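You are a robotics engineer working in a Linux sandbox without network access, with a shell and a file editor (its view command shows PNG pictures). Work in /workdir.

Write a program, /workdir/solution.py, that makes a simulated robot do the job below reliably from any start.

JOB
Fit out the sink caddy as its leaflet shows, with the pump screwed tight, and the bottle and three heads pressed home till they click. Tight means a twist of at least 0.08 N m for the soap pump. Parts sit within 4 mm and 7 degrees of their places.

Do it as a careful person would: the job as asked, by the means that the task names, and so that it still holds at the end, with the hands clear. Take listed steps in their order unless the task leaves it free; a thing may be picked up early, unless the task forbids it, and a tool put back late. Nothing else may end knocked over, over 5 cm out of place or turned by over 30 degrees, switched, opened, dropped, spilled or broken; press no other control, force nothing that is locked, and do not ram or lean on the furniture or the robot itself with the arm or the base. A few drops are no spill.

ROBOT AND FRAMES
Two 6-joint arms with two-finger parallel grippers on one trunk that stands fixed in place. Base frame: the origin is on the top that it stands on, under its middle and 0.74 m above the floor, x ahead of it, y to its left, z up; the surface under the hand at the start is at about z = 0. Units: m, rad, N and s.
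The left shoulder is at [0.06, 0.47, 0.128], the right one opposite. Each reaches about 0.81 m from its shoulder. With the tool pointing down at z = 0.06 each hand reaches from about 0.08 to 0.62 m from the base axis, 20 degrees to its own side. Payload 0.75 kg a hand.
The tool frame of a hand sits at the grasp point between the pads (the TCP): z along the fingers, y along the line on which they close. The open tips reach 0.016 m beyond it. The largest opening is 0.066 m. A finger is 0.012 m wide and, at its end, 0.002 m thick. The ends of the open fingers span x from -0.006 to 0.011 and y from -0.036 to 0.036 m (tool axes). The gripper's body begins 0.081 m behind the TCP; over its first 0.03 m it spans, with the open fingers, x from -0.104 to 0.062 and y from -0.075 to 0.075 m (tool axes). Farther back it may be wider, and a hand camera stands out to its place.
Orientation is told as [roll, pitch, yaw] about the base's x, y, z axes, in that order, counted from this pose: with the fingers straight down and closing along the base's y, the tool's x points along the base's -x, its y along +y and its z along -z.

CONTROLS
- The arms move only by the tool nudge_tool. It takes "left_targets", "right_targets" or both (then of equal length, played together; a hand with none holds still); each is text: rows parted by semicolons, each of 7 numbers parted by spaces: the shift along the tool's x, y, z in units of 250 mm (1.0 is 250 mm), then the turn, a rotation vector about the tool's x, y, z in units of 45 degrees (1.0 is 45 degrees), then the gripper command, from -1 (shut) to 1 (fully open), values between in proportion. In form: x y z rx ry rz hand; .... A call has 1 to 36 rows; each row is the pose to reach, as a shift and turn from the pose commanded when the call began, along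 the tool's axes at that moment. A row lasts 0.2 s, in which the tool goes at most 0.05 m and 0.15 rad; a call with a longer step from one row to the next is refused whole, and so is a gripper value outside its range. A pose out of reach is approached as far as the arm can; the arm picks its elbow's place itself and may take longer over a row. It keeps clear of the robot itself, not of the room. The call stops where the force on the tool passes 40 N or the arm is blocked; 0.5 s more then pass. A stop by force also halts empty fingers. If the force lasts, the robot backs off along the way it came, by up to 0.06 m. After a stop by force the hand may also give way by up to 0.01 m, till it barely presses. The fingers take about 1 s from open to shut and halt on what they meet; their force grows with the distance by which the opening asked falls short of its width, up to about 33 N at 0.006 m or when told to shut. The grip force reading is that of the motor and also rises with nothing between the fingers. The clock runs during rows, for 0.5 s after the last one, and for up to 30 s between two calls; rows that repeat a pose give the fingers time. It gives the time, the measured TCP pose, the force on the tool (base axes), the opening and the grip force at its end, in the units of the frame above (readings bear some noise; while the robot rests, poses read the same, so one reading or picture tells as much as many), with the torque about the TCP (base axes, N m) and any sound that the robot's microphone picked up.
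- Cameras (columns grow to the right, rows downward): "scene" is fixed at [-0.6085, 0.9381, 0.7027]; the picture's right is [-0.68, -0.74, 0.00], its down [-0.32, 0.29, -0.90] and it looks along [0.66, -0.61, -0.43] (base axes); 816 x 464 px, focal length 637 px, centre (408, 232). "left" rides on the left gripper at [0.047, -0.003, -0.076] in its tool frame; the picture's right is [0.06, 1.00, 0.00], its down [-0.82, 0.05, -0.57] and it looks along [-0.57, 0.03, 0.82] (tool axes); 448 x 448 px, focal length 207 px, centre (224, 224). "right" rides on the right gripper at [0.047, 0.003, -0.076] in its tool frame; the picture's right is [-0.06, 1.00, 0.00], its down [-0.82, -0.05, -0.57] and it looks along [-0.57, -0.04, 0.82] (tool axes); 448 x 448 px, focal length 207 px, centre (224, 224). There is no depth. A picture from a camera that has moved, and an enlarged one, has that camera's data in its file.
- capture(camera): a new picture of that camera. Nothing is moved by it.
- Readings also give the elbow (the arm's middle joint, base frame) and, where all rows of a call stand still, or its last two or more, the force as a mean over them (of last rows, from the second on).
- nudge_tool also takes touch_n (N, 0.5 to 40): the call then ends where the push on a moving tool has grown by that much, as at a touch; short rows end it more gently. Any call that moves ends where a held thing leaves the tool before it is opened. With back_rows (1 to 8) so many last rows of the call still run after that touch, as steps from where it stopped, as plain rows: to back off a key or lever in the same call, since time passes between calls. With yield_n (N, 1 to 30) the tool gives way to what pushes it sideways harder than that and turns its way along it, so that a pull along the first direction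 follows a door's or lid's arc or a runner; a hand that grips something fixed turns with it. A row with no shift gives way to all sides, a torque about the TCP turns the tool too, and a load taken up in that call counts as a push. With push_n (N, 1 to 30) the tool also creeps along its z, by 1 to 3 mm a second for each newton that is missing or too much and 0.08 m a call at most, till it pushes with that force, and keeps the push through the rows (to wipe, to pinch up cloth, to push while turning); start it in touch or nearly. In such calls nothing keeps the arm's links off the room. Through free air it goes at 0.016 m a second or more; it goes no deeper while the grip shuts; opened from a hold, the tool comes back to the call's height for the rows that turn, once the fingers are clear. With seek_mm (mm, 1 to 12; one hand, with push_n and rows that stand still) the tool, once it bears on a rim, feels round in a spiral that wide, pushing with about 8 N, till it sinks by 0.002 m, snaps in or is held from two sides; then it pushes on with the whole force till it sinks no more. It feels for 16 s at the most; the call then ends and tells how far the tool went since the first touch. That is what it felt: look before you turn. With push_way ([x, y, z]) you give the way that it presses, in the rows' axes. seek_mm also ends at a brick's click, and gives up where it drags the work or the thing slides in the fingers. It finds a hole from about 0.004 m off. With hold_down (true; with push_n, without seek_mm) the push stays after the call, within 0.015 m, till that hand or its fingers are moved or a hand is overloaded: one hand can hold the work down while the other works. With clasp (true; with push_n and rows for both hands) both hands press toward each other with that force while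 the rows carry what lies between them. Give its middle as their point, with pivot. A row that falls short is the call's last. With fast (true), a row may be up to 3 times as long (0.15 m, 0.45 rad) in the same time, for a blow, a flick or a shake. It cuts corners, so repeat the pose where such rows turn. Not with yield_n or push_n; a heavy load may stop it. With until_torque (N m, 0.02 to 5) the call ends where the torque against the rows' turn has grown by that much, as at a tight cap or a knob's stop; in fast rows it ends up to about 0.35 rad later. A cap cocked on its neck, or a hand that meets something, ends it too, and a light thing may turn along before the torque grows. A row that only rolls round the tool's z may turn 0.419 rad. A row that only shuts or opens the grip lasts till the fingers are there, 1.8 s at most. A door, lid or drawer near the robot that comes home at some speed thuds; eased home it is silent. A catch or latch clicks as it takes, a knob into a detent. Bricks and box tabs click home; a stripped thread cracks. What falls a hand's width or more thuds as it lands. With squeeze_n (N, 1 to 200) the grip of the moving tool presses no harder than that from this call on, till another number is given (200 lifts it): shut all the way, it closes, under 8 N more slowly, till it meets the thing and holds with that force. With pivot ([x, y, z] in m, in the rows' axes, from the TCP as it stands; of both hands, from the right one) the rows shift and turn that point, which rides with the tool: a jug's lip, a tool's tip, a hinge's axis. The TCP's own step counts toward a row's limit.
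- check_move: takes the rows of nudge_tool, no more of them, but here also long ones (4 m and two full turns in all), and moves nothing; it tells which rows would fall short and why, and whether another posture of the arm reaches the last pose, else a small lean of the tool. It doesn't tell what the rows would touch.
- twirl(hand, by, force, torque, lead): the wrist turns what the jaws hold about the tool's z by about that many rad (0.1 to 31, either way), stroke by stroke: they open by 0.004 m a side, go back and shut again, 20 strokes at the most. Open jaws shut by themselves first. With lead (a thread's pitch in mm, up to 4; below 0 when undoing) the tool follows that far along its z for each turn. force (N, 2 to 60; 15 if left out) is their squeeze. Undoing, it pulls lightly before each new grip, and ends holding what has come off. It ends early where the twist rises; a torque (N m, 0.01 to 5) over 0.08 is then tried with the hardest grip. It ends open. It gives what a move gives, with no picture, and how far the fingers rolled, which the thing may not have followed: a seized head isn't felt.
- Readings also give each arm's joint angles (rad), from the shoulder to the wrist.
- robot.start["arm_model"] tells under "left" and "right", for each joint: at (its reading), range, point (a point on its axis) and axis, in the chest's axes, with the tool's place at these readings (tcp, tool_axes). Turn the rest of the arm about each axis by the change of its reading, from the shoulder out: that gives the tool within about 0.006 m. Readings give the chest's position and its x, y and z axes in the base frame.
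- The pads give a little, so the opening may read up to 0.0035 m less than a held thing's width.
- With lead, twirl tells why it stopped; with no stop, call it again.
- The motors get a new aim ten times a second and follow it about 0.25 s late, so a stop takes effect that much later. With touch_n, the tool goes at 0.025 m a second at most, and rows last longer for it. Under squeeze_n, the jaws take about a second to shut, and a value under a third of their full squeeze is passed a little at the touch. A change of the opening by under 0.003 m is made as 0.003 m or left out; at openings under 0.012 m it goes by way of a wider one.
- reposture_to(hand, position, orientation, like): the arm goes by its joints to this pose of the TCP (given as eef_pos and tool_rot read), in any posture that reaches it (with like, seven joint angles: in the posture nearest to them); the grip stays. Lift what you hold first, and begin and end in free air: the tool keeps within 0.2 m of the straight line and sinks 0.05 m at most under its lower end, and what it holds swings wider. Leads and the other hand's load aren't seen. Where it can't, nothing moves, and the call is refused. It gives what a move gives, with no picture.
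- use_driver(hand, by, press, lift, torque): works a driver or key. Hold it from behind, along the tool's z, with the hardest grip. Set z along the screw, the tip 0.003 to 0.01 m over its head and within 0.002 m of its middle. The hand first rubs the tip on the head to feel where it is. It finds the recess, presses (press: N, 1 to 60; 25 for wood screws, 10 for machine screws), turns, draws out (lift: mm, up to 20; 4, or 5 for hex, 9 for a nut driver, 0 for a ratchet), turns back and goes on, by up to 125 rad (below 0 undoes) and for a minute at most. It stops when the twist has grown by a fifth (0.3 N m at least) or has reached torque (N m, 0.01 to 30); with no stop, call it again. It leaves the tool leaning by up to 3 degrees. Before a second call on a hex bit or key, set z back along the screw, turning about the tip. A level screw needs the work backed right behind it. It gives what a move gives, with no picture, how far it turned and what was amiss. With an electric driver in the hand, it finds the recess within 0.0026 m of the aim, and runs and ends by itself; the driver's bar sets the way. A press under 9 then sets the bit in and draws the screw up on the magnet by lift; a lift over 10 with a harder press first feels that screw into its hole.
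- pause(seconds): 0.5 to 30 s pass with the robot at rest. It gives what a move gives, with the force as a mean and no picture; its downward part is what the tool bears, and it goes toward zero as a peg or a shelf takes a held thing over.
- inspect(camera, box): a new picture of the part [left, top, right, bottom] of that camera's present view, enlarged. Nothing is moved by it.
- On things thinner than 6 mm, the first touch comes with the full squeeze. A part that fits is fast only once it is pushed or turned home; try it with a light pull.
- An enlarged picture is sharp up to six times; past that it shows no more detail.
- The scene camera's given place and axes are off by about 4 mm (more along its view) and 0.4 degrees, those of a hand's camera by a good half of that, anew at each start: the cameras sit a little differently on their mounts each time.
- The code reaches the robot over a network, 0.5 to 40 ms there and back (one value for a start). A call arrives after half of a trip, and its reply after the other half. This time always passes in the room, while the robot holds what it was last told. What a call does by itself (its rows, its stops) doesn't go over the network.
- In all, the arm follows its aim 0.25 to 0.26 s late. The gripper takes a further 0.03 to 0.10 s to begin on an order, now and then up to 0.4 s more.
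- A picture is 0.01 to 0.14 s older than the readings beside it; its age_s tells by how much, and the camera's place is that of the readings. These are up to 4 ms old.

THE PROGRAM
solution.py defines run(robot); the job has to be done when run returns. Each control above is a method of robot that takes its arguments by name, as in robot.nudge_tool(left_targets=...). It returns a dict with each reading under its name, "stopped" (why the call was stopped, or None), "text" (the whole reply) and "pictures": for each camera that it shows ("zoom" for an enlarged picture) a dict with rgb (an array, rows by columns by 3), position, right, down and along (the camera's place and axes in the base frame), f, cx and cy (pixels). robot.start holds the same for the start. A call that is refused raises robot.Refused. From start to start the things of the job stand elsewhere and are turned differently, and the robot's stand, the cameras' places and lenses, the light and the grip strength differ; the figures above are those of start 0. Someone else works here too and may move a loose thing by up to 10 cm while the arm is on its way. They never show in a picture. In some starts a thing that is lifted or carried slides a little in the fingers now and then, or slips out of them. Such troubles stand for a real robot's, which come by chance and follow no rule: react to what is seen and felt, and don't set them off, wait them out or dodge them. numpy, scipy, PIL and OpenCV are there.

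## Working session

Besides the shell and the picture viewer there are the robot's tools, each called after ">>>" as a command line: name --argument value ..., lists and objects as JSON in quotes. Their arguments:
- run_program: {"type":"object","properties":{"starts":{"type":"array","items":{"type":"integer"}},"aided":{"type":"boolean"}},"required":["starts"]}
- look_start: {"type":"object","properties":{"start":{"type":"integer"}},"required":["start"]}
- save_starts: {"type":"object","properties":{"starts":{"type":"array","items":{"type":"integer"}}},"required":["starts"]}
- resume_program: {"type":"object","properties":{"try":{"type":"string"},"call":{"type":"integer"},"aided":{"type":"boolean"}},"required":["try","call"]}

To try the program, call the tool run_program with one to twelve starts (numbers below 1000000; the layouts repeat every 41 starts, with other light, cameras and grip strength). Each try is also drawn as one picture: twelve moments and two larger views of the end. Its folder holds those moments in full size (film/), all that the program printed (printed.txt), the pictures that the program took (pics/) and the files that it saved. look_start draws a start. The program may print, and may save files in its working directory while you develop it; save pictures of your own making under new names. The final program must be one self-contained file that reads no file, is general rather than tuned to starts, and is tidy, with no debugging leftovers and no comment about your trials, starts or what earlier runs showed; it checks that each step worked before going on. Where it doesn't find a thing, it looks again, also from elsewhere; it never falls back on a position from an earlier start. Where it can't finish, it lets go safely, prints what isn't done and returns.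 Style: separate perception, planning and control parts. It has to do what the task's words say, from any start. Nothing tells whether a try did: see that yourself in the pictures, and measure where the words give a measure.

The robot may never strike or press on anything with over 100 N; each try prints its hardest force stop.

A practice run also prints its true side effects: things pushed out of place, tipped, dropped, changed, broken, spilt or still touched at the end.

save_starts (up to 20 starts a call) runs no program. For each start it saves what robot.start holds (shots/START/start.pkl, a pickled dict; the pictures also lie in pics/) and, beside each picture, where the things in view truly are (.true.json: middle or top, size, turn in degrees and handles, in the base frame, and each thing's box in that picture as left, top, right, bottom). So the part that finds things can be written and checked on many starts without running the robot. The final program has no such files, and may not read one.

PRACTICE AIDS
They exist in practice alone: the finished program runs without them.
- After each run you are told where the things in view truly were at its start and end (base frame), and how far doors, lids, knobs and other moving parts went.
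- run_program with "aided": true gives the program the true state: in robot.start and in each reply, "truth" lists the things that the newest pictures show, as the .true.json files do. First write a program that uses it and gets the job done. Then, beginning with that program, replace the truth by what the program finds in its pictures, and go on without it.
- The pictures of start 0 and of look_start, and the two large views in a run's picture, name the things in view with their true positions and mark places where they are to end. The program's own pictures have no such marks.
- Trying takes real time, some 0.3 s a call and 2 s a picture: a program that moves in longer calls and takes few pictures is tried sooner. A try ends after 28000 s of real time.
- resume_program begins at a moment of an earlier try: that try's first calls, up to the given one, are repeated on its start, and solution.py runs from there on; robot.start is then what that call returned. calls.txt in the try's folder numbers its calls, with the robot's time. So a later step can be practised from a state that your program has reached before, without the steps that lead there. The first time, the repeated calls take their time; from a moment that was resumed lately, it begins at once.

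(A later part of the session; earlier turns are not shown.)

```bash
cd /workdir && cat dev/src/90_job*
```

```text
# ======================================================================================
# The job
# ======================================================================================

ATTEMPTS = 10
ATTEMPTS = 4  #DEV


class Job(Fitter):
    """Takes the parts in the leaflet's order, checks each and copes with what goes wrong."""

    def __init__(self, robot):
        super().__init__(robot)
        self.shunned, self.step, self.moved = {}, None, set()

    def route(self, part, *layouts):
        """The planner for a part among the other things as they stand now, or as in the layouts."""
        terrain = self.terrain_with(*layouts or [self.world.layout(part)])
        spaces = {hand.side: Space(hand.arm, terrain, arm_balls(self.rig.other(hand).arm, PARKED))
                  for hand in self.hands}
        seat = self.world.planned(part)[part.parent] @ part.seat if layouts else self.world.seat_of(part)
        return Route(spaces, part, seat, self.shunned)

    def attempt(self, purpose, stance):
        """Notes the step that is being tried, so that another is preferred if it fails."""
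        self.step = (purpose, stance.side, stance.hold)
        LOG("  ", purpose, stance.side, "lean", round(np.degrees(np.arccos(min(1, -stance.tool[2, 2])))), "up", stance.upward, "cost", round(stance.cost, 2), stance.tool[:3, 3] * 1e3)  #DEV
        return stance

    def in_the_way(self, part):
        """The part that has to be moved now so that this one can be picked up in its turn, if any."""
        layout = {**self.world.layout(part), **self.world.planned(part)}
        if not self.route(part, layout).blocked():
            return None
        near = [other for other in self.world.loose() if length(other.pose[:3, 3] - part.pose[:3, 3]) < 0.2]
        return next((other for other in sorted(near, key=lambda other: other is not part)
                     if other not in self.moved and not self.route(other, self.world.layout(other)).blocked()
                     and (other is part or not self.route(part, {**layout, other: None}).blocked())), None)

    def move_aside(self, part):
        """Sets a part, in a hand or on the table, down where it will be free in its turn."""
        later = self.route(part, self.world.layout(part), self.world.planned(part))
        if part.pose is not None:
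            now = self.route(part, self.world.layout(part))
            index = later.aside(now.options, now.starts.cost[0] + now.penalty("pick", now.options))[0]
            self.pick(part, self.attempt("pick", now.starts.stance(0, index)))
        hand = self.carrier()
        self.set_down(hand, self.attempt("table", later.aside([(hand.side, hand.load.hold)], np.zeros(1))[1]))

    def make_room(self, part):
        """Sees to it that this part and all later ones can be picked up."""
        if self.carrier() and self.carrier().load.part is not part:
            self.move_aside(self.carrier().load.part)
        for other in map(self.in_the_way, [] if self.carrier() else self.world.loose()):
            if other:
                self.moved.add(other)
                self.move_aside(other)

    def bring(self, part):
        """Takes the part, by as many changes of grip as it needs, into its seat. Returns the hand."""
        for _ in range(8):
            hand = self.carrier()
            if hand is None:
                self.pick(part, self.attempt("pick", self.route(part).from_rest()))
                checkpoint(self, "picked")  #DEV
                continue
            purpose, stance = self.route(part).from_hand(hand.side, hand.load.hold)
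            if purpose == "seat":
                self.insert(hand, self.attempt(purpose, stance))
                return hand
            if purpose == "table":
                self.set_down(hand, self.attempt(purpose, stance))
            else:
                self.hand_over(hand, self.attempt(purpose, stance[0]), stance[1])
        raise Trouble(f"the {part.name} did not get to its place")

    def revisit(self, skill, part, holds, latches):
        """Uses a skill on a part that stands in its parent and looks at the result."""
        stance = self.attempt(skill.__name__, self.route(part).in_place(skill.__name__, holds))
        self.verify(skill(part, stance, latches), part)

    def secure(self, part):
        """Presses home the stacks that have latches, in the grip and then with the fingertips,
        till every latch is heard to hold or has borne the hardest push twice."""
        due = self.world.latching(part)
        for top in 2 * list(dict.fromkeys(map(self.world.topmost, due[::-1]))):
            for skill, holds in ((self.reseat, top.kind.holds), (self.push, top.kind.pushes)):
                if self.rig.latches < len(due):
                    self.revisit(skill, top, holds, len(due))
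        if part in due:
            part.fast = self.rig.latches >= len(due) or self.world.misfit(part)[0] < 2 * MM
        self.rig.latches = sum(other.fast for other in due)

    def fit_part(self, part):
        """One try at fitting a part; it counts as fitted once it is seen to sit right."""
        self.make_room(part)
        if part.pose is None and not self.carrier():
            raise Trouble(f"the {part.name} was not found")
        if part.rider_of is not part.parent:
            self.verify(self.bring(part), part)
        elif not self.world.sits_right(part) and not self.world.ready_to_fasten(part):
            self.revisit(self.reseat, part, part.kind.holds, -np.inf)
        checkpoint(self, "released")  #DEV
        if part.fastening == "screw" and self.world.ready_to_fasten(part):
            route, part.fast = self.route(part), False
            self.verify(self.screw(part, self.attempt("turn", route.for_turning()), route), part)
        if self.world.ready_to_fasten(part) or not part.fastening:
            self.secure(part)
        part.fitted = self.world.sits_right(part)

    def retreat(self):
        """Lets go of all that is not safely held and takes both hands out of the way."""
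        for hand in self.hands:
            if hand.load and hand.load.part.rider_of:
                hand.load.part.pose, hand.load = hand.tool @ hand.load.pose, None
            if not hand.holds():
                hand.load = None
                self.rig.grip(hand, min(hand.gap + 10 * MM, OPEN))
        for hand in sorted(self.hands, key=lambda hand: -hand.tool[2, 3]):
            with suppress(Trouble):
                self.draw_back(hand, hand.tool, np.clip(0.17 - hand.tool[2, 3], 0.04, HOVER), 1)
            self.go(hand, PARKED)
            if not hand.load:
                self.rig.grip(hand, OPEN)

    def empty_hands(self):
        for hand in self.hands:
            if hand.load:
                self.put_away(hand)
                self.go(hand, PARKED)

    def prepare(self):
        self.rise()
        self.take_stock(self.get_bearings())

    def finish(self, part):
        self.shunned, lost_track, carried = {}, False, None
        for _ in range(ATTEMPTS):
            self.step = None
            try:
                if lost_track:
                    self.retreat()
                    if self.carrier() and self.carrier().load is carried:
                        self.empty_hands()
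                    carried = self.carrier() and self.carrier().load
                    self.take_stock(self.overviews())
                    lost_track = False
                checkpoint(self, part.name)  #DEV
                self.fit_part(part)
                if part.fitted:
                    return
                raise Stuck(f"the {part.name} does not sit right yet")
            except Trouble as trouble:
                print(f"Trying again: {trouble}.")
                LOG("TROUBLE", self.rig.robot.n, trouble)  #DEV
                lost_track = not isinstance(trouble, Stuck)
                self.shunned[self.step] = self.shunned.get(self.step, 0.0) + (3.0 if isinstance(trouble, OutOfReach) else 0.5)
        raise Trouble(f"the {part.name} could not be fitted")

    def work(self):
        try:
            self.prepare()
            for part in self.world.parts:
                if not part.fitted:
                    self.finish(part)
        except Trouble as trouble:
            print(f"Giving up: {trouble}.")
        for step in (self.retreat, self.empty_hands):
            with suppress(Trouble):
                step()
        undone = [part.name for part in self.world.parts if not part.fitted]
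        print("Not done: " + ", ".join(undone) + "." if undone else "All parts are fitted.")


def run(robot):
    cv2.setNumThreads(1)
    Job(robot).work()
```

```bash
cd /workdir && cat dev/src/70_control.py dev/src/45_world.py
```

```text
# ======================================================================================
# Control: the two arms, their grippers and the cameras
# ======================================================================================

DEADBAND = np.array([0.8, 0.8, 1, 2, 2, 4]) * 1e-3
STIFFNESS = np.array([50, 285, 265, 25, 55, 15])


@dataclass
class Load:
    """A part in a hand: the hold by which it was taken, its pose in the tool frame, the opening at
    which it was taken and the sideways correction of the aim while it is pushed."""
    part: Thing
    hold: Hold
    pose: np.ndarray
    gap: float
    trim: np.ndarray = 0.0

    @cached_property
    def shape(self):
        """The part's shape in the grip, where foam is as narrow as the fingers stand."""
        shape, across = self.part.shape, np.abs(self.hold.tool[:3, 1])
        return shape.scaled(1 - across * (1 - self.gap / self.hold.width)) if self.part.kind.soft else shape


class Hand:
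    """One arm with its gripper: its last readings and what it was last told (aim, as joint
    angles). adrift means that the robot has changed that command by itself."""

    def __init__(self, side, start):
        self.side, self.arm = side, Kinematics(side, start)
        self.opening = 1.0
        self.load = None
        self.aim = None
        self.adrift = False
        self.read(start)

    def read(self, reply):
        self.q = self.arm.joints(reply, self.side)
        self.gap = reply[self.side + "_finger_gap"]
        self.torque = np.array(reply[self.side + "_wrist_torque"])
        self.force = np.array(reply.get(self.side + "_mean force", reply[self.side + "_wrist_force"]))

    @property
    def tool(self):
        return self.arm.tool(self.q)

    def holds(self):
        """Whether the fingers still stand about as they did when they took their load."""
        return self.load is not None and self.gap > 0.6 * self.load.gap


class Rig:
    """The robot's controls in terms of joint paths, true poses and views. latches counts the
    clicks that were heard, less the pops with which a latch lets go."""

    def __init__(self, robot):
        self.robot = robot
        self.hands = {side: Hand(side, robot.start) for side in SIDES}
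        self.pictures = {name: (p["f"], np.array([p["cx"], p["cy"]]), np.array(p["rgb"].shape[1::-1]))
                         for name, p in robot.start["pictures"].items()}
        self.scene_pose = camera_pose(robot.start["pictures"]["scene"])
        self.latches = 0

    def other(self, hand):
        return self.hands[SIDES[1 - SIDES.index(hand.side)]]

    def call(self, control, **arguments):
        try:
            reply = getattr(self.robot, control)(**arguments)
        except self.robot.Refused as refusal:
            raise Trouble(f"{control} was refused: {refusal}") from None
        if "left_eef_pos" in reply:
            for hand in self.hands.values():
                hand.read(reply)
        for sound in re.findall("snap|click|pop", str(reply.get("heard"))):
            self.latches += -1 if sound == "pop" else 1
        return reply

    def set_aim(self, hand, q):
        """Makes the arm's command known exactly by stating it anew."""
        T = hand.arm.told_tool(q)
        R = (T @ DOWNWARD)[:3, :3]
        angles = [np.arctan2(R[2, 1], R[2, 2]), -np.arcsin(R[2, 0]), np.arctan2(R[1, 0], R[0, 0])]
        self.call("reposture_to", hand=hand.side, position=T[:3, 3].tolist(),
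                  orientation=[float(a) for a in angles], like=np.insert(q, 2, 0).tolist())
        hand.aim, hand.adrift = q, False

    def rows(self, hand, aims):
        """The rows for as many of the aims (joint angles) as one call can take."""
        steps = inverse(hand.arm.told_tool(hand.aim)) @ hand.arm.told_tool(aims[:36])
        turns = np.array([vector_of(T[:3, :3]) for T in steps])
        count = 1 + np.argmax(np.r_[length(turns[:-1]) > 2.4, True])
        return [" ".join(f"{value:.6f}" for value in (*(T[:3, 3] / 0.25), *(turn / (45 * DEG)), hand.opening))
                for T, turn in zip(steps[:count], turns)]

    def send(self, hand, aims, **options):
        """Plays one row for each of the aims; returns the last reply."""
        while len(aims):
            rows = self.rows(hand, aims)
            reply = self.call("nudge_tool", **{hand.side + "_targets": "; ".join(rows)}, **options)
            if reply["stopped"] or any("out of reach" in key for key in reply):
                hand.aim, hand.adrift = hand.q, True
                raise Trouble(reply["stopped"] or "the arm fell short of a pose")
            hand.aim, aims = aims[len(rows) - 1], aims[len(rows):]
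        MOVE(hand, reply)  #DEV
        return reply

    def check_reach(self, hand, T):
        q = hand.arm.reach(T[None], hand.q, 1.2)[0]
        rows = self.rows(hand, np.linspace(hand.aim, q - hand.arm.droop(q)[0], 8)[1:])
        if "fall short" in self.call("check_move", **{hand.side + "_targets": "; ".join(rows)})["text"]:
            raise OutOfReach("the arm cannot go all the way to the part")

    def grip(self, hand, gap, squeeze=200):
        hand.opening = 2 * gap / OPEN - 1
        self.send(hand, hand.aim[None], squeeze_n=squeeze)

    def pinch(self, hand, soft):
        """Shuts the fingers: hard, or lightly and with time for foam to give."""
        for _ in range(6 if soft else 1):
            gap = hand.gap
            self.grip(hand, 0, 8 if soft else 200)
            if abs(gap - hand.gap) < 0.5 * MM:
                break

    def slide(self, hand, *poses, speed=0.08, **options):
        """Takes the tool straight to each of the poses in turn."""
        way = []
        for start, end in zip((hand.tool, *poses), poses):
            twist = twist_between(start, end)
            shares = np.linspace(0, 1, int(length(twist[:3]) / (4 * MM) + length(twist[3:]) / 0.03) + 2)
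            way += [nudged(start, share * twist) for share in shares]
        self.follow(hand, hand.arm.reach(np.array(way), hand.q), speed, **options)

    def ease(self, hand, T, rounds=1, tolerance=0.6 * MM):
        """Corrects the command by the joints' misses, allowing for their friction, till the
        tool is at T. Returns the tool's miss."""
        q = hand.arm.reach(T[None], hand.q)[0]
        sag, lag = hand.arm.droop(q)
        for _ in range(rounds):
            distance = length(hand.tool[:3, 3] - T[:3, 3])
            miss = q - hand.q
            if distance < tolerance and np.abs(miss).max() < 0.012:
                break
            leaning = np.clip((hand.aim - hand.q + sag) / lag, -1, 1)
            change = (np.abs(miss) > DEADBAND) * (miss + 0.8 * lag * (np.sign(miss) - leaning))
            self.send(hand, np.linspace(hand.aim, hand.aim + change, int(distance / (6 * MM) + np.abs(miss).max() / 0.05) + 3)[1:])
        return hand.tool[:3, 3] - T[:3, 3]

    def bear(self, hand, T, point, forces, roll=0.0):
        """Aims the tool at T and, one row each, bears on the point with the forces (N), while
        the wrist rolls on by so much."""
        q = hand.arm.reach(T[None], hand.q)[0]
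        sag, lag = hand.arm.droop(q)
        J = hand.arm.jacobian(q, point)
        sinking = np.clip(np.linalg.solve(J, [0, 0, -1, 0, 0, 0]), -1, 1)
        aims = q - sag + 0.6 * lag * sinking + forces @ J[:3] / STIFFNESS
        aims[:, 5] += np.linspace(0, roll, len(aims))
        ramp = np.linspace(hand.aim, aims[0], int(np.abs(aims[0] - hand.aim).max() / 0.03) + 1, endpoint=False)[1:]
        self.send(hand, np.vstack([ramp, aims]))

    def follow(self, hand, path, speed=0.22, rest=1, **options):
        """Goes along a dense path of joint angles, easing in and out."""
        sag, lag = hand.arm.droop(path)
        ahead = np.zeros_like(path)
        for k in range(1, len(path)):
            ahead[k] = np.clip(ahead[k - 1] + (path[k] - path[k - 1]) / 0.01, -1, 1)
        aims = densely([hand.aim, *(path - sag + 0.8 * lag * ahead)[1:]], 0.05)
        tools = hand.arm.told_tool(aims)
        turns = length(np.diff(tools[:, :3, :3], axis=0).reshape(-1, 9)) / np.sqrt(2)
        rows = np.r_[0, np.cumsum(np.maximum.reduce([
            length(np.diff(tools[:, :3, 3], axis=0)) / (0.2 * speed), turns / min(0.135, 1.2 * speed),
            np.abs(np.diff(aims, axis=0)).max(1) / 0.2]) + 1e-9)]
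        count = int(rows[-1]) + 3
        pace = np.minimum(np.minimum(np.arange(count), np.arange(count)[::-1]) * 0.4 + 0.3, 1.0)
        while pace.sum() < rows[-1]:
            pace = np.insert(pace, count // 2, 1.0)
        at = np.r_[np.cumsum(pace) / pace.sum(), np.ones(rest)] * rows[-1]
        return self.send(hand, np.stack([np.interp(at, rows, column) for column in aims.T], -1), **options)

    def station(self, camera):
        station = Station(camera, {s: h.q for s, h in self.hands.items()}, {s: h.gap for s, h in self.hands.items()})
        self.locate(station)
        return station

    def locate(self, station):
        """Works out from the present calibration where the station's camera and the robot were."""
        arms = {side: hand.arm for side, hand in self.hands.items()}
        arm = arms.get(station.camera)
        station.pose = arm.tool(station.joints[station.camera]) @ arm.mount if arm else self.scene_pose
        station.robot = Solids.joined([POLE.solids] + [
            arm_solids(arms[side], station.joints[side], station.gaps[side]) for side in SIDES])

    def picture(self, station, box=None):
        if box is None:
            return View(station, self.call("capture", camera=station.camera)["pictures"][station.camera])
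        return View(station, self.call("inspect", camera=station.camera, box=[int(b) for b in box])["pictures"]["zoom"])

    def close_up(self, station, points):
        """An enlarged picture that holds the points, as far as the camera sees them."""
        focal, centre, size = self.pictures[station.camera]
        local = apply(inverse(station.pose), points)
        pixels = np.clip(centre + focal * local[:, :2] / np.maximum(local[:, 2:], 0.01), 0, size)
        low, high = pixels.min(0), pixels.max(0)
        span = size * np.clip(np.max((high - low + 10) / size), 1 / 6, 1)
        corner = np.clip((low + high - span) / 2, 0, size - span)
        return self.picture(station, np.r_[corner, corner + span])


# ======================================================================================
# Perception: the model of the table
# ======================================================================================

SEARCH_ORDER = ("leaflet", "block", "first divider", "second divider", "bottle", "blue pad", "yellow pad",
                "red pad", "cup head", "cup handle", "dish head", "pump", "dish handle", "pump head")


def levelled(T):
    return shift(*T[:2, 3]) @ spin(2, np.arctan2(T[1, 0], T[0, 0]))


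def fit_rider(thing, T, views, blockers, reach):
    """Fits a thing that stands loosely in another."""
    guess = Guess(thing.shape, T, certainty(reach / 3, (2 * DEG, 2 * DEG, 2 * DEG)), thing.shape.centre * [1, 1, 0.3])
    fit([guess], views, narrowing(reach), blockers)
    return guess


class World:
    """Where the table ends and where each thing is; a thing in a hand or lost has no pose."""

    def __init__(self):
        self.things = kit()
        self.caddy, self.block = self.things["caddy"], self.things["block"]
        self.parts = [thing for thing in self.things.values() if thing.parent]
        self.edges = None

    def present(self, *without):
        return [thing for thing in self.things.values() if thing.pose is not None and thing not in without]

    def loose(self):
        return [part for part in self.parts if part.pose is not None and part.rider_of is None]

    def latching(self, part):
        """The parts up to this one that click home."""
        return [other for other in self.parts[:self.parts.index(part) + 1] if other.fastening == "click"]

    def topmost(self, thing):
        return next((self.topmost(rider) for rider in self.present() if rider.rider_of is thing), thing)

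    def layout(self, *without):
        return {thing: thing.pose for thing in self.present(*without)}

    def solids(self, *without):
        placed = [thing.shape.solids.placed(thing.pose, 0.7 * MM) for thing in self.present(*without)]
        return [Solids.joined(placed)] if placed else []

    def put(self, thing, T):
        """Notes a thing's new pose; what stands in it goes along."""
        for rider in self.present():
            if rider.rider_of is thing and thing.pose is not None:
                self.put(rider, T @ inverse(thing.pose) @ rider.pose)
        thing.pose = T

    def planned(self, part):
        """Where the parts before this one will be when its turn has come."""
        poses = {self.caddy: self.caddy.pose}
        for earlier in self.parts[:self.parts.index(part)]:
            poses[earlier] = poses[earlier.parent] @ earlier.seat
        return poses

    def seat_of(self, part):
        """The part's pose when fitted: on its parent, and turned as the caddy is."""
        seat = part.parent.pose @ part.seat
        ahead = (inverse(seat) @ self.caddy.pose)[:2, 0]
        return seat @ spin(2, np.arctan2(ahead[1], ahead[0]))

    def misfit(self, part):
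        """How far the part is off its seat: upward, sideways and in angle."""
        offs = inverse(self.seat_of(part)) @ part.pose @ part.kind.symmetries
        off = offs[np.argmax(np.trace(offs, axis1=1, axis2=2))]
        away = apply(off, part.shape.centre) - part.shape.centre
        angle = angle_between(off[:3, 2], UP) if part.kind.turns == ROUND else length(vector_of(off[:3, :3]))
        return away[2], length(away[:2]), angle

    def sits_right(self, part):
        """Whether the part is on its seat. What has clicked cannot be far off, however it looks."""
        height, aside, angle = self.misfit(part)
        slack = 1.0 if not part.fastening else 2.0 if part.fastening == "click" else 1.5
        return (part.fast or not part.fastening) and abs(height) < 2 * MM * slack \
            and aside < 3.2 * MM * slack and angle < 5.5 * DEG * slack

    def ready_to_fasten(self, part):
        """Whether the part stands so near its seat that it can be clicked or screwed home."""
        height, aside, angle = self.misfit(part)
        return bool(part.fastening) and height < 9 * MM and aside < 6 * MM and angle < 10 * DEG

    def refine(self, thing, views, blockers, reach):
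        """A guess of the thing's pose near the known one."""
        return (fit_rider if thing.rider_of else refit)(thing, thing.pose, views, blockers, reach)

    def find_over_seat(self, part, views, blockers):
        """The best guess of a part that stands anywhere between its seat and its entry."""
        sunk = self.misfit(part)[0]
        best = fit_rider(part, part.pose, views, blockers, 5 * MM)
        for height in np.arange(0, part.entry + 4 * MM, 7 * MM):
            if best.support < 0.8:
                guess = fit_rider(part, raised(part.pose, height - sunk), views, blockers, 7 * MM)
                best = max(best, guess, key=lambda guess: guess.support)
        return best

    def confirm(self, thing, scan):
        """Whether the scan shows the thing about where it was; refines its pose."""
        views, blockers = scan.facing(apply(thing.pose, thing.shape.centre), 0), self.solids(thing)
        if thing.parent and thing.rider_of is thing.parent:
            guess = self.find_over_seat(thing, views, blockers)
        else:
            guess = self.refine(thing, views, blockers, 5 * MM)
        there = guess.support > 0.6 or guess.support > 0.45 and scan.likeness(thing, guess.pose) > 0.5
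        LOG("   confirm", thing.name, round(guess.support, 2), round(guess.seen, 2), round(scan.likeness(thing, guess.pose), 2))  #DEV
        if there:
            self.put(thing, guess.pose)
        return there

    def follow_caddy(self, scan, overviews):
        """Finds the caddy anew, near where it was."""
        last = self.caddy.pose
        yaws = np.arctan2(last[1, 0], last[0, 0]) + np.arange(-12, 13) * 4 * DEG
        matches = [match_caddy(views[0], last[:2, 3], (0.13, 0.13), yaws) for views in overviews]
        for merit, near in sorted(matches, key=lambda match: -match[0])[:5]:
            if merit > 0.05:
                self.put(self.caddy, near)
                if self.confirm(self.caddy, scan):
                    return
        self.put(self.caddy, last)
        raise Trouble("the caddy was not found again")

    def seek(self, thing, scan):
        """Looks for a thing in the packing block, if it came in it, and on the table."""
        thing.rider_of, thing.fast = None, False
        if thing.packed is not None and self.block.pose is not None:
            thing.pose, thing.rider_of = self.block.pose @ thing.packed, self.block
            if not self.confirm(thing, scan):
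                thing.pose = thing.rider_of = None
        if thing.pose is None:
            guess = scan.search(thing, self.edges, self.solids())
            thing.pose = guess.pose if guess else None
        if thing.pose is not None:
            scan.explain(thing.shape, thing.pose)
        LOG("   seek", thing.name, None if thing.pose is None else apply(thing.pose, thing.shape.centre) * 1e3)  #DEV

    def take_stock(self, overviews, held):
        """Confirms what was known and searches for the rest. Returns what was not found."""
        scan = Scan([view for group in overviews for view in group[1:]])
        self.edges = self.edges or scan.table_edges()
        scan.confine(self.edges)
        if not self.confirm(self.caddy, scan):
            self.follow_caddy(scan, overviews)
        loose = [thing for thing in map(self.things.get, SEARCH_ORDER) if not thing.fitted and thing not in held]
        lost = [thing for thing in loose if thing.pose is None or not self.confirm(thing, scan)]
        for thing in lost:
            thing.pose = None
        for thing in self.present():
            scan.explain(thing.shape, thing.pose)
        for thing in lost:
            self.seek(thing, scan)
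        return [thing for thing in lost if thing.pose is None]
```

```bash
cd /workdir && cat dev/src/15_parts.py; cat dev/devtools.py
```

```text
@dataclass(eq=False)
class Hold:
    """A way to grip a part: the tool's pose in the part's frame and the width between the pads."""
    tool: np.ndarray
    width: float
    cost: float = 0.0

    @property
    def gap(self):
        return min(self.width + 12 * MM, OPEN)


def holds(height, back, width, leans, headings=(0,), cost=0.0, aside=0):
    """Holds aimed at a point of the part's axis, or aside (mm) of it, leaning about the closing line
    by each of the leans (degrees) either way. back (mm) keeps the TCP short of that point."""
    return [Hold(spin(2, heading * DEG) @ shift(np.sign(lean) * aside * MM, 0, height * MM) @ spin(1, lean * DEG)
                 @ DOWNWARD @ shift(z=-back * MM), width * MM, cost)
            for heading in headings for lean in sorted({*leans, *(-a for a in leans)})]


def pushes(height, gap, headings=(0,)):
    """Holds in which the fingertips, this far apart (mm), stand just over a face at this height."""
    return holds(height, 19, gap - 12, (0, 15, 30), headings)


def lying(height, side=0):
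    """The rest of a part whose axis lies level at this height (mm)."""
    return shift(z=height * MM) @ spin(1, np.pi / 2) @ spin(2, side * DEG)


@dataclass(eq=False)
class Kind:
    """What is known about a sort of thing. turns: how often it looks the same in a full turn
    about its z. rests: its poses on a table; it may be set down in the first `stable` of them.
    mouth: the height of the rim with which it meets its parent last."""
    shape: Shape
    turns: int = 1
    rests: tuple = (np.eye(4),)
    holds: list = ()
    stable: int = 1
    reversible: bool = False
    soft: bool = False
    mouth: float = 0.0
    pushes: list = ()

    @cached_property
    def symmetries(self):
        turned = spin(2, np.arange(self.turns) * 2 * np.pi / self.turns)
        over = shift(*self.shape.centre) @ spin(1, np.pi) @ shift(*-self.shape.centre)
        return np.concatenate([turned, turned @ over]) if self.reversible else turned

    def repeats(self, T):
        """How often it looks the same in a full turn about the vertical when it rests at T."""
        return self.turns if abs(T[2, 2]) > 0.9 else 1 + self.reversible


ROUND = 24
STANDING = np.eye(4)
LEANS = (0, 15, 30, 42, 54, 70, 90)


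def handle_kind(shape, neck):
    return Kind(shape, ROUND, (STANDING, lying(12.85)), holds(neck, 0, 17, LEANS[:5]) + holds(neck - 6, 8, 17, LEANS[3:], cost=0.2))


KINDS = {
    "caddy": Kind(CADDY),
    "block": Kind(BLOCK),
    "leaflet": Kind(LEAFLET),
    "divider": Kind(DIVIDER, 2, (lying(1.9),),
                    holds(50, 8.5, 4, LEANS[:4], (90,)) + holds(28, 32, 4, (42, 54), (90,), 0.3)
                    + holds(28, 28, 4, (70, 90), (90,), 0.3) + holds(49, 8.5, 4, (1, 15, 30, 42, 54), (90,), 0.2, 20),
                    stable=0),
    "bottle": Kind(BOTTLE, 4, (STANDING, lying(26.8)), holds(61, 3, 54, LEANS) + holds(41, 8, 54, (90,), cost=0.2)
                   + holds(22, 3, 54, (90, 110, 126), cost=0.3), stable=2, pushes=pushes(81.8, 34, (0, 45))),
    "pump": Kind(PUMP, ROUND, (lying(17),), holds(73, 9, 34, LEANS) + holds(51, 4, 6, (90, 115), cost=0.4)
                 + holds(91, 6, 16, (90,), cost=0.4), mouth=62 * MM, pushes=pushes(82, 24)),
    "pump head": Kind(PUMP_HEAD, 1, (STANDING,), holds(14, 6, 26, LEANS[:4], (0, 25, 155, 180, 205, 335)),
                      pushes=pushes(20.7, 12, range(0, 360, 45))),
    "dish handle": handle_kind(DISH_HANDLE, 73),
    "cup handle": handle_kind(CUP_HANDLE, 84),
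    "dish head": Kind(DISH_HEAD, ROUND, (STANDING, lying(21)), holds(24, 6, 42, LEANS), pushes=pushes(43.3, 12)),
    "cup head": Kind(CUP_HEAD, ROUND, (STANDING, lying(20)), holds(38, 3, 40, LEANS) + holds(32, 10, 40, (90,), cost=0.2)
                     + holds(8, 8, 30, (90, 110), cost=0.4), stable=2, pushes=pushes(60, 12)),
    "pad": Kind(PAD, 2, (STANDING, lying(12.4), lying(27.6, 90)), holds(68, 10, 55, (7, 22, *LEANS)) + holds(74, 10, 55, (0, 7, 15, 22), cost=0.2)
                + holds(42.5, 10, 55, (70, 90), cost=0.1) + holds(68, 6, 25, LEANS[3:], (90,), 0.5),
                stable=2, reversible=True, soft=True),
}


@dataclass(eq=False)
class Thing:
    """A thing on the table. paints names, for each piece of its shape, the main colour and then
    lesser ones. A part has a seat: its pose on its parent once fitted; entry is how far above the
    seat it first meets anything. rider_of is the thing that it now stands in or on, and packed its
    pose in the packing block for as long as it is there. fast: it has clicked or is screwed tight."""
    name: str
    kind: Kind
    paints: tuple
    parent: "Thing" = None
    seat: np.ndarray = None
    entry: float = 0.0
    fastening: str = None
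    pose: np.ndarray = None
    rider_of: "Thing" = None
    packed: np.ndarray = None
    fast: bool = False
    fitted: bool = False

    @property
    def shape(self):
        return self.kind.shape

    @property
    def depth(self):
        """How far it has to be lifted straight up to come free."""
        return 8 * MM + (self.entry if self.rider_of is self.parent else 20 * MM * bool(self.rider_of))


def kit():
    """The caddy, block and leaflet, then the parts in the leaflet's order."""
    things = {name: Thing(name, KINDS[name], (paint,)) for name, paint in (
        ("caddy", "white black"), ("leaflet", "white tan black red pink orange yellow blue sky"), ("block", "tan white"))}

    def add(name, kind, paints, parent, x, z, entry, fastening=None):
        things[name] = Thing(name, KINDS[kind], tuple(paints.split(",")), things[parent],
                             shift(x * MM, 0, z * MM), entry * MM, fastening)

    for name, x, packed in zip(("first divider", "second divider"), SLOT_X, (0, -45)):
        add(name, "divider", "white", "caddy", x, FLOOR, 42 - FLOOR)
        things[name].packed = shift(packed * MM, 0, 4 * MM)
    add("bottle", "bottle", "orange white tan black, orange", "caddy", BOTTLE_X, FLOOR, 42 - FLOOR, "click")
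    add("pump", "pump", "white, black, black, white", "bottle", 0, 21, 75, "screw")
    add("pump head", "pump head", "black", "pump", 0, 92, 12, "click")
    add("dish handle", "dish handle", "white", "caddy", HOLE_X[0], FLOOR, 42 - FLOOR)
    add("cup handle", "cup handle", "pink", "caddy", HOLE_X[1], FLOOR, 42 - FLOOR)
    add("dish head", "dish head", "white, white, sky white blue black", "dish handle", 0, 95, 12, "click")
    add("cup head", "cup head", "pink", "cup handle", 0, 115, 12, "click")
    for colour, x in zip(("blue", "yellow", "red"), PAD_X):
        add(colour + " pad", "pad", colour + " white" + {"blue": " sky", "yellow": " tan", "red": ""}[colour],
            "caddy", x, FLOOR, 56)
    return things


# ---- dev only ----
import pickle, time, os, sys, glob, json
np.set_printoptions(suppress=True, precision=2, linewidth=200)


class Log:
    def __init__(s, robot):
        s.robot = robot; s.start = robot.start; s.Refused = robot.Refused; s.n = 0; s.log = []; s.keep('start', {}, robot.start, 0)

    def keep(s, name, kw, r, dt):
        r = dict(r); r['pictures'] = {c: {k: v for k, v in p.items() if k != 'rgb'} for c, p in r.get('pictures', {}).items()}
        s.log.append((s.n, name, kw, r, dt))

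    def __getattr__(s, name):
        def f(**kw):
            t = time.time(); r = getattr(s.robot, name)(**kw); s.n += 1; s.keep(name, kw, r, time.time() - t); return r
        return f

    def save(s):
        pickle.dump(s.log, open('log.pkl', 'wb'))


def overlay(view, items, scale=2, blockers=(), robot=False, crop=None):
    im = cv2.resize(view.rgb[..., ::-1], None, fx=scale, fy=scale, interpolation=cv2.INTER_CUBIC)
    for k, (shape, T) in enumerate(items):
        pts = apply(T, shape.outline(T, view.eye, max(1 * MM, 5 / scale * view.pixel_size(T[:3, 3])))[0])
        if not len(pts): continue
        seen = view.shows(pts, blockers) if not robot else np.ones(len(pts), bool)
        for u, s in zip(view.project(pts)[0], seen):
            if view.holds(u, 0): cv2.circle(im, tuple(((u + .5) * scale * 16 - 8).astype(int)), 14, (0, 0, 255) if s else (255, 128, 0), -1, cv2.LINE_AA, 4)
    return im


REC = []; KEPT = []


def dump(rig, groups, name='st.pkl', **extra):
    st = [(v[0].station.camera, v[0].station.joints, v[0].station.gaps, [(w.rgb, w.focal, w.centre) for w in v]) for v in groups]
    pickle.dump((st, REC, rig.robot.start, dict(errors={s: h.arm.errors for s, h in rig.hands.items()}, **extra)), open(name, 'wb'))


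def true_poses(TT, colours=None):
    """poses of the kit from a truth list (dev only)"""
    P = {}; pads = 0; divs = 0
    for t in TT:
        n = t['name']; c = np.array(t['centre']); Y = spin(2, t['yaw'] * DEG)
        name = {'sink caddy': 'caddy', 'packing block': 'block', 'caddy leaflet': 'leaflet', 'dish soap bottle': 'bottle', 'soap pump': 'pump', 'pump head': 'pump head', 'dish brush handle': 'dish handle', 'cup brush handle': 'cup handle', 'dish brush head': 'dish head', 'cup brush head': 'cup head'}.get(n)
        if n == 'washing-up pad': name = ('blue', 'yellow', 'red')[pads] + ' pad'; pads += 1
        if n == 'caddy divider': name = ('first', 'second')[divs] + ' divider'; divs += 1
        K = KINDS[name.split()[-1] if name.endswith(('pad', 'divider')) else name]
        R = Y @ (spin(2, TRUE_TURN.get(name.split()[-1] if 'pad' in name else name, 0) * DEG) @ (lying(0) if t['tilt'] > 45 else np.eye(4)))
        R[:3, 3] = c - apply(R, K.shape.centre); P[name] = R
    return P


TRUE_TURN = {'pump': 180, 'bottle': 0, 'cup head': 180}


SHOTS = [0]


def LOG(*a):
    with open('log.txt', 'a') as f: print(*a, file=f)


def SHOW(name, guess, views, ex):
    SHOTS[0] += 1; d = twist_between(guess.first, guess.frame)
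    LOG('  [%d] %s sup %.2f seen %.0f moved %s mm %s deg' % (SHOTS[0], name, guess.support, guess.seen * 1e3, (d[:3] * 1e3).round(1), (d[3:] / DEG).round(1)))
    os.makedirs('see', exist_ok=True); W = ex.world; flat = lambda S: (S.planes.astype('f4'), S.sizes, S.centres, S.radii)
    thing = next(t for t in W.things.values() if name.startswith(t.name) and not name.startswith(t.name + " head"))
    pickle.dump(dict(name=thing.name, scale=np.ptp(guess.shape.points, axis=0) / np.ptp(thing.shape.points, axis=0), first=guess.first @ shift(*-guess.pivot), pose=guess.pose, prior=guess.prior, pivot=guess.pivot,
                     views=[(cv2.imencode('.jpg', v.rgb, [1, 97])[1], v.focal, v.centre, v.station.pose, flat(v.station.robot)) for v in views],
                     others={t.name: t.pose for t in W.present(thing)}, tools=[h.tool for h in ex.hands]), open('see/%03d.pkl' % SHOTS[0], 'wb'))


def SNAP(ex, hand, tag):
    SHOTS[0] += 1; os.makedirs('see', exist_ok=True); LOG('  [%d] snap %s' % (SHOTS[0], tag))
    p = apply(hand.tool, 0.03 * UP) + 0.07 * np.vstack([np.eye(3), -np.eye(3)])
    cv2.imwrite('see/%03d.jpg' % SHOTS[0], np.vstack([cv2.resize(ex.rig.close_up(ex.rig.station('scene'), p).rgb[..., ::-1], (788, 448)), np.pad(ex.rig.picture(ex.rig.station(hand.side)).rgb[..., ::-1], ((0, 0), (0, 340), (0, 0)))]))


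class Counted:
    def __init__(s, robot, n=0, start=None):
        s.robot = robot; s.start = start or robot.start; s.Refused = robot.Refused; s.n = n; s.sounds = []; s.last = robot.start; s.keys = set(s.start) | {'text', 'stopped', 'left_mean force', 'right_mean force'}

    def __getattr__(s, name):
        def f(**kw):
            s.n += 1; r = getattr(s.robot, name)(**kw)
            if 'left_eef_pos' in r: s.last = r
            new = {k: v for k, v in r.items() if k not in s.keys and not any(w in k for w in ('truth', 'times;', 'allow a turn', 'taken', 'so far'))}
            if 'heard' in r: s.sounds.append(r['heard'])
            if r['stopped'] or new: LOG('   call', s.n, name, r['stopped'], new)
            return r
        return f


def checkpoint(ex, tag):
    R = ex.rig.robot; W = ex.world
    S = dict(n=R.n, latches=ex.rig.latches, start=R.start, edges=W.edges, surveys=ex.surveys, things={n: (t.pose, t.rider_of and t.rider_of.name, t.packed, t.fitted, t.fast) for n, t in W.things.items()},
             hands={h.side: (h.arm.errors, h.q, h.gap, h.aim, h.opening, h.adrift, h.load and (h.load.part.name, (h.load.hold.tool, h.load.hold.width), h.load.pose, h.load.gap)) for h in ex.hands})
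    pickle.dump(S, open('cp_%d.pkl' % R.n, 'wb')); LOG('CHECKPOINT', tag, R.n, 't', R.last['t'], 'cpu %.0f' % time.process_time())


def restore(robot, cls):
    """dev/resume.txt holds the checkpoint file to go on from"""
    if robot.start['t'] < 1: return cls(Counted(robot)), False
    S = pickle.load(open('/workdir/' + open('/workdir/dev/resume.txt').read().strip(), 'rb')); ex = cls(Counted(robot, S['n'], S['start'])); load_state(ex, S); return ex, True


def load_state(ex, S):
    W = ex.world; W.edges = S['edges']; ex.surveys = S.get('surveys', 1)
    for n, (T, r, *more) in S['things'].items():
        t = W.things[n]; t.pose = T; t.rider_of = r and W.things[r]
        if more: t.packed, t.fitted, t.fast = (more + [False])[:3]
        else: t.fitted = bool(t.parent) and t.rider_of is t.parent
    for h in ex.hands:
        e, h.q, h.gap, h.aim, h.opening, h.adrift, l = S['hands'][h.side]; h.arm.set_errors(e)
        h.load = l and Load(W.things[l[0]], next((k for k in W.things[l[0]].kind.holds if np.allclose(k.tool, l[1][0])), Hold(*l[1])), l[2], l[3])
    ex.rig.latches = S.get("latches", sum(p.fast for p in W.parts if p.fastening == "click")); ex.remap()


def MOVE(hand, reply):
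    with open('moves.pkl', 'ab') as f: pickle.dump((hand.side, hand.aim, hand.q, hand.arm.droop(hand.q), hand.arm.jacobian(hand.q).T @ np.r_[hand.force, reply[hand.side + '_wrist_torque']], hand.force, bool(hand.load)), f)


def run(robot):
    cv2.setNumThreads(1); job, resumed = restore(robot, Job)
    if resumed: job.prepare = lambda: None
    job.work()
    print(*job.rig.robot.sounds)
    LOG('END', job.rig.robot.n, job.rig.robot.last['t'], 'cpu %.0f' % time.process_time())
```

```bash
cd /workdir && grep -n "pop\|snap\|TROUBLE\|checkpoint\|cp " runs/056_start4/log.txt | cut -c1-150 | head -60
```

```text
52:  [9] snap down
94:  [21] snap down
143:   call 285 nudge_tool None {'heard': 'snap'}
146:  [37] snap down
175:   call 334 nudge_tool None {'heard': 'pop'}
179:  [49] snap down
267:  [62] snap down
308:  [75] snap down
360:   call 592 nudge_tool None {'heard': 'snap'}
363:  [94] snap down
401:  [106] snap down
452:  [122] snap down
485:   call 778 nudge_tool None {'heard': 'snap'}
488:  [134] snap down
535:   call 846 nudge_tool None {'heard': 'snap'}
538:  [152] snap down
593:  [169] snap down
645:  [185] snap down
715:  [206] snap down
721:TROUBLE 1151 the red pad does not sit right yet
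737:  [212] snap down
```

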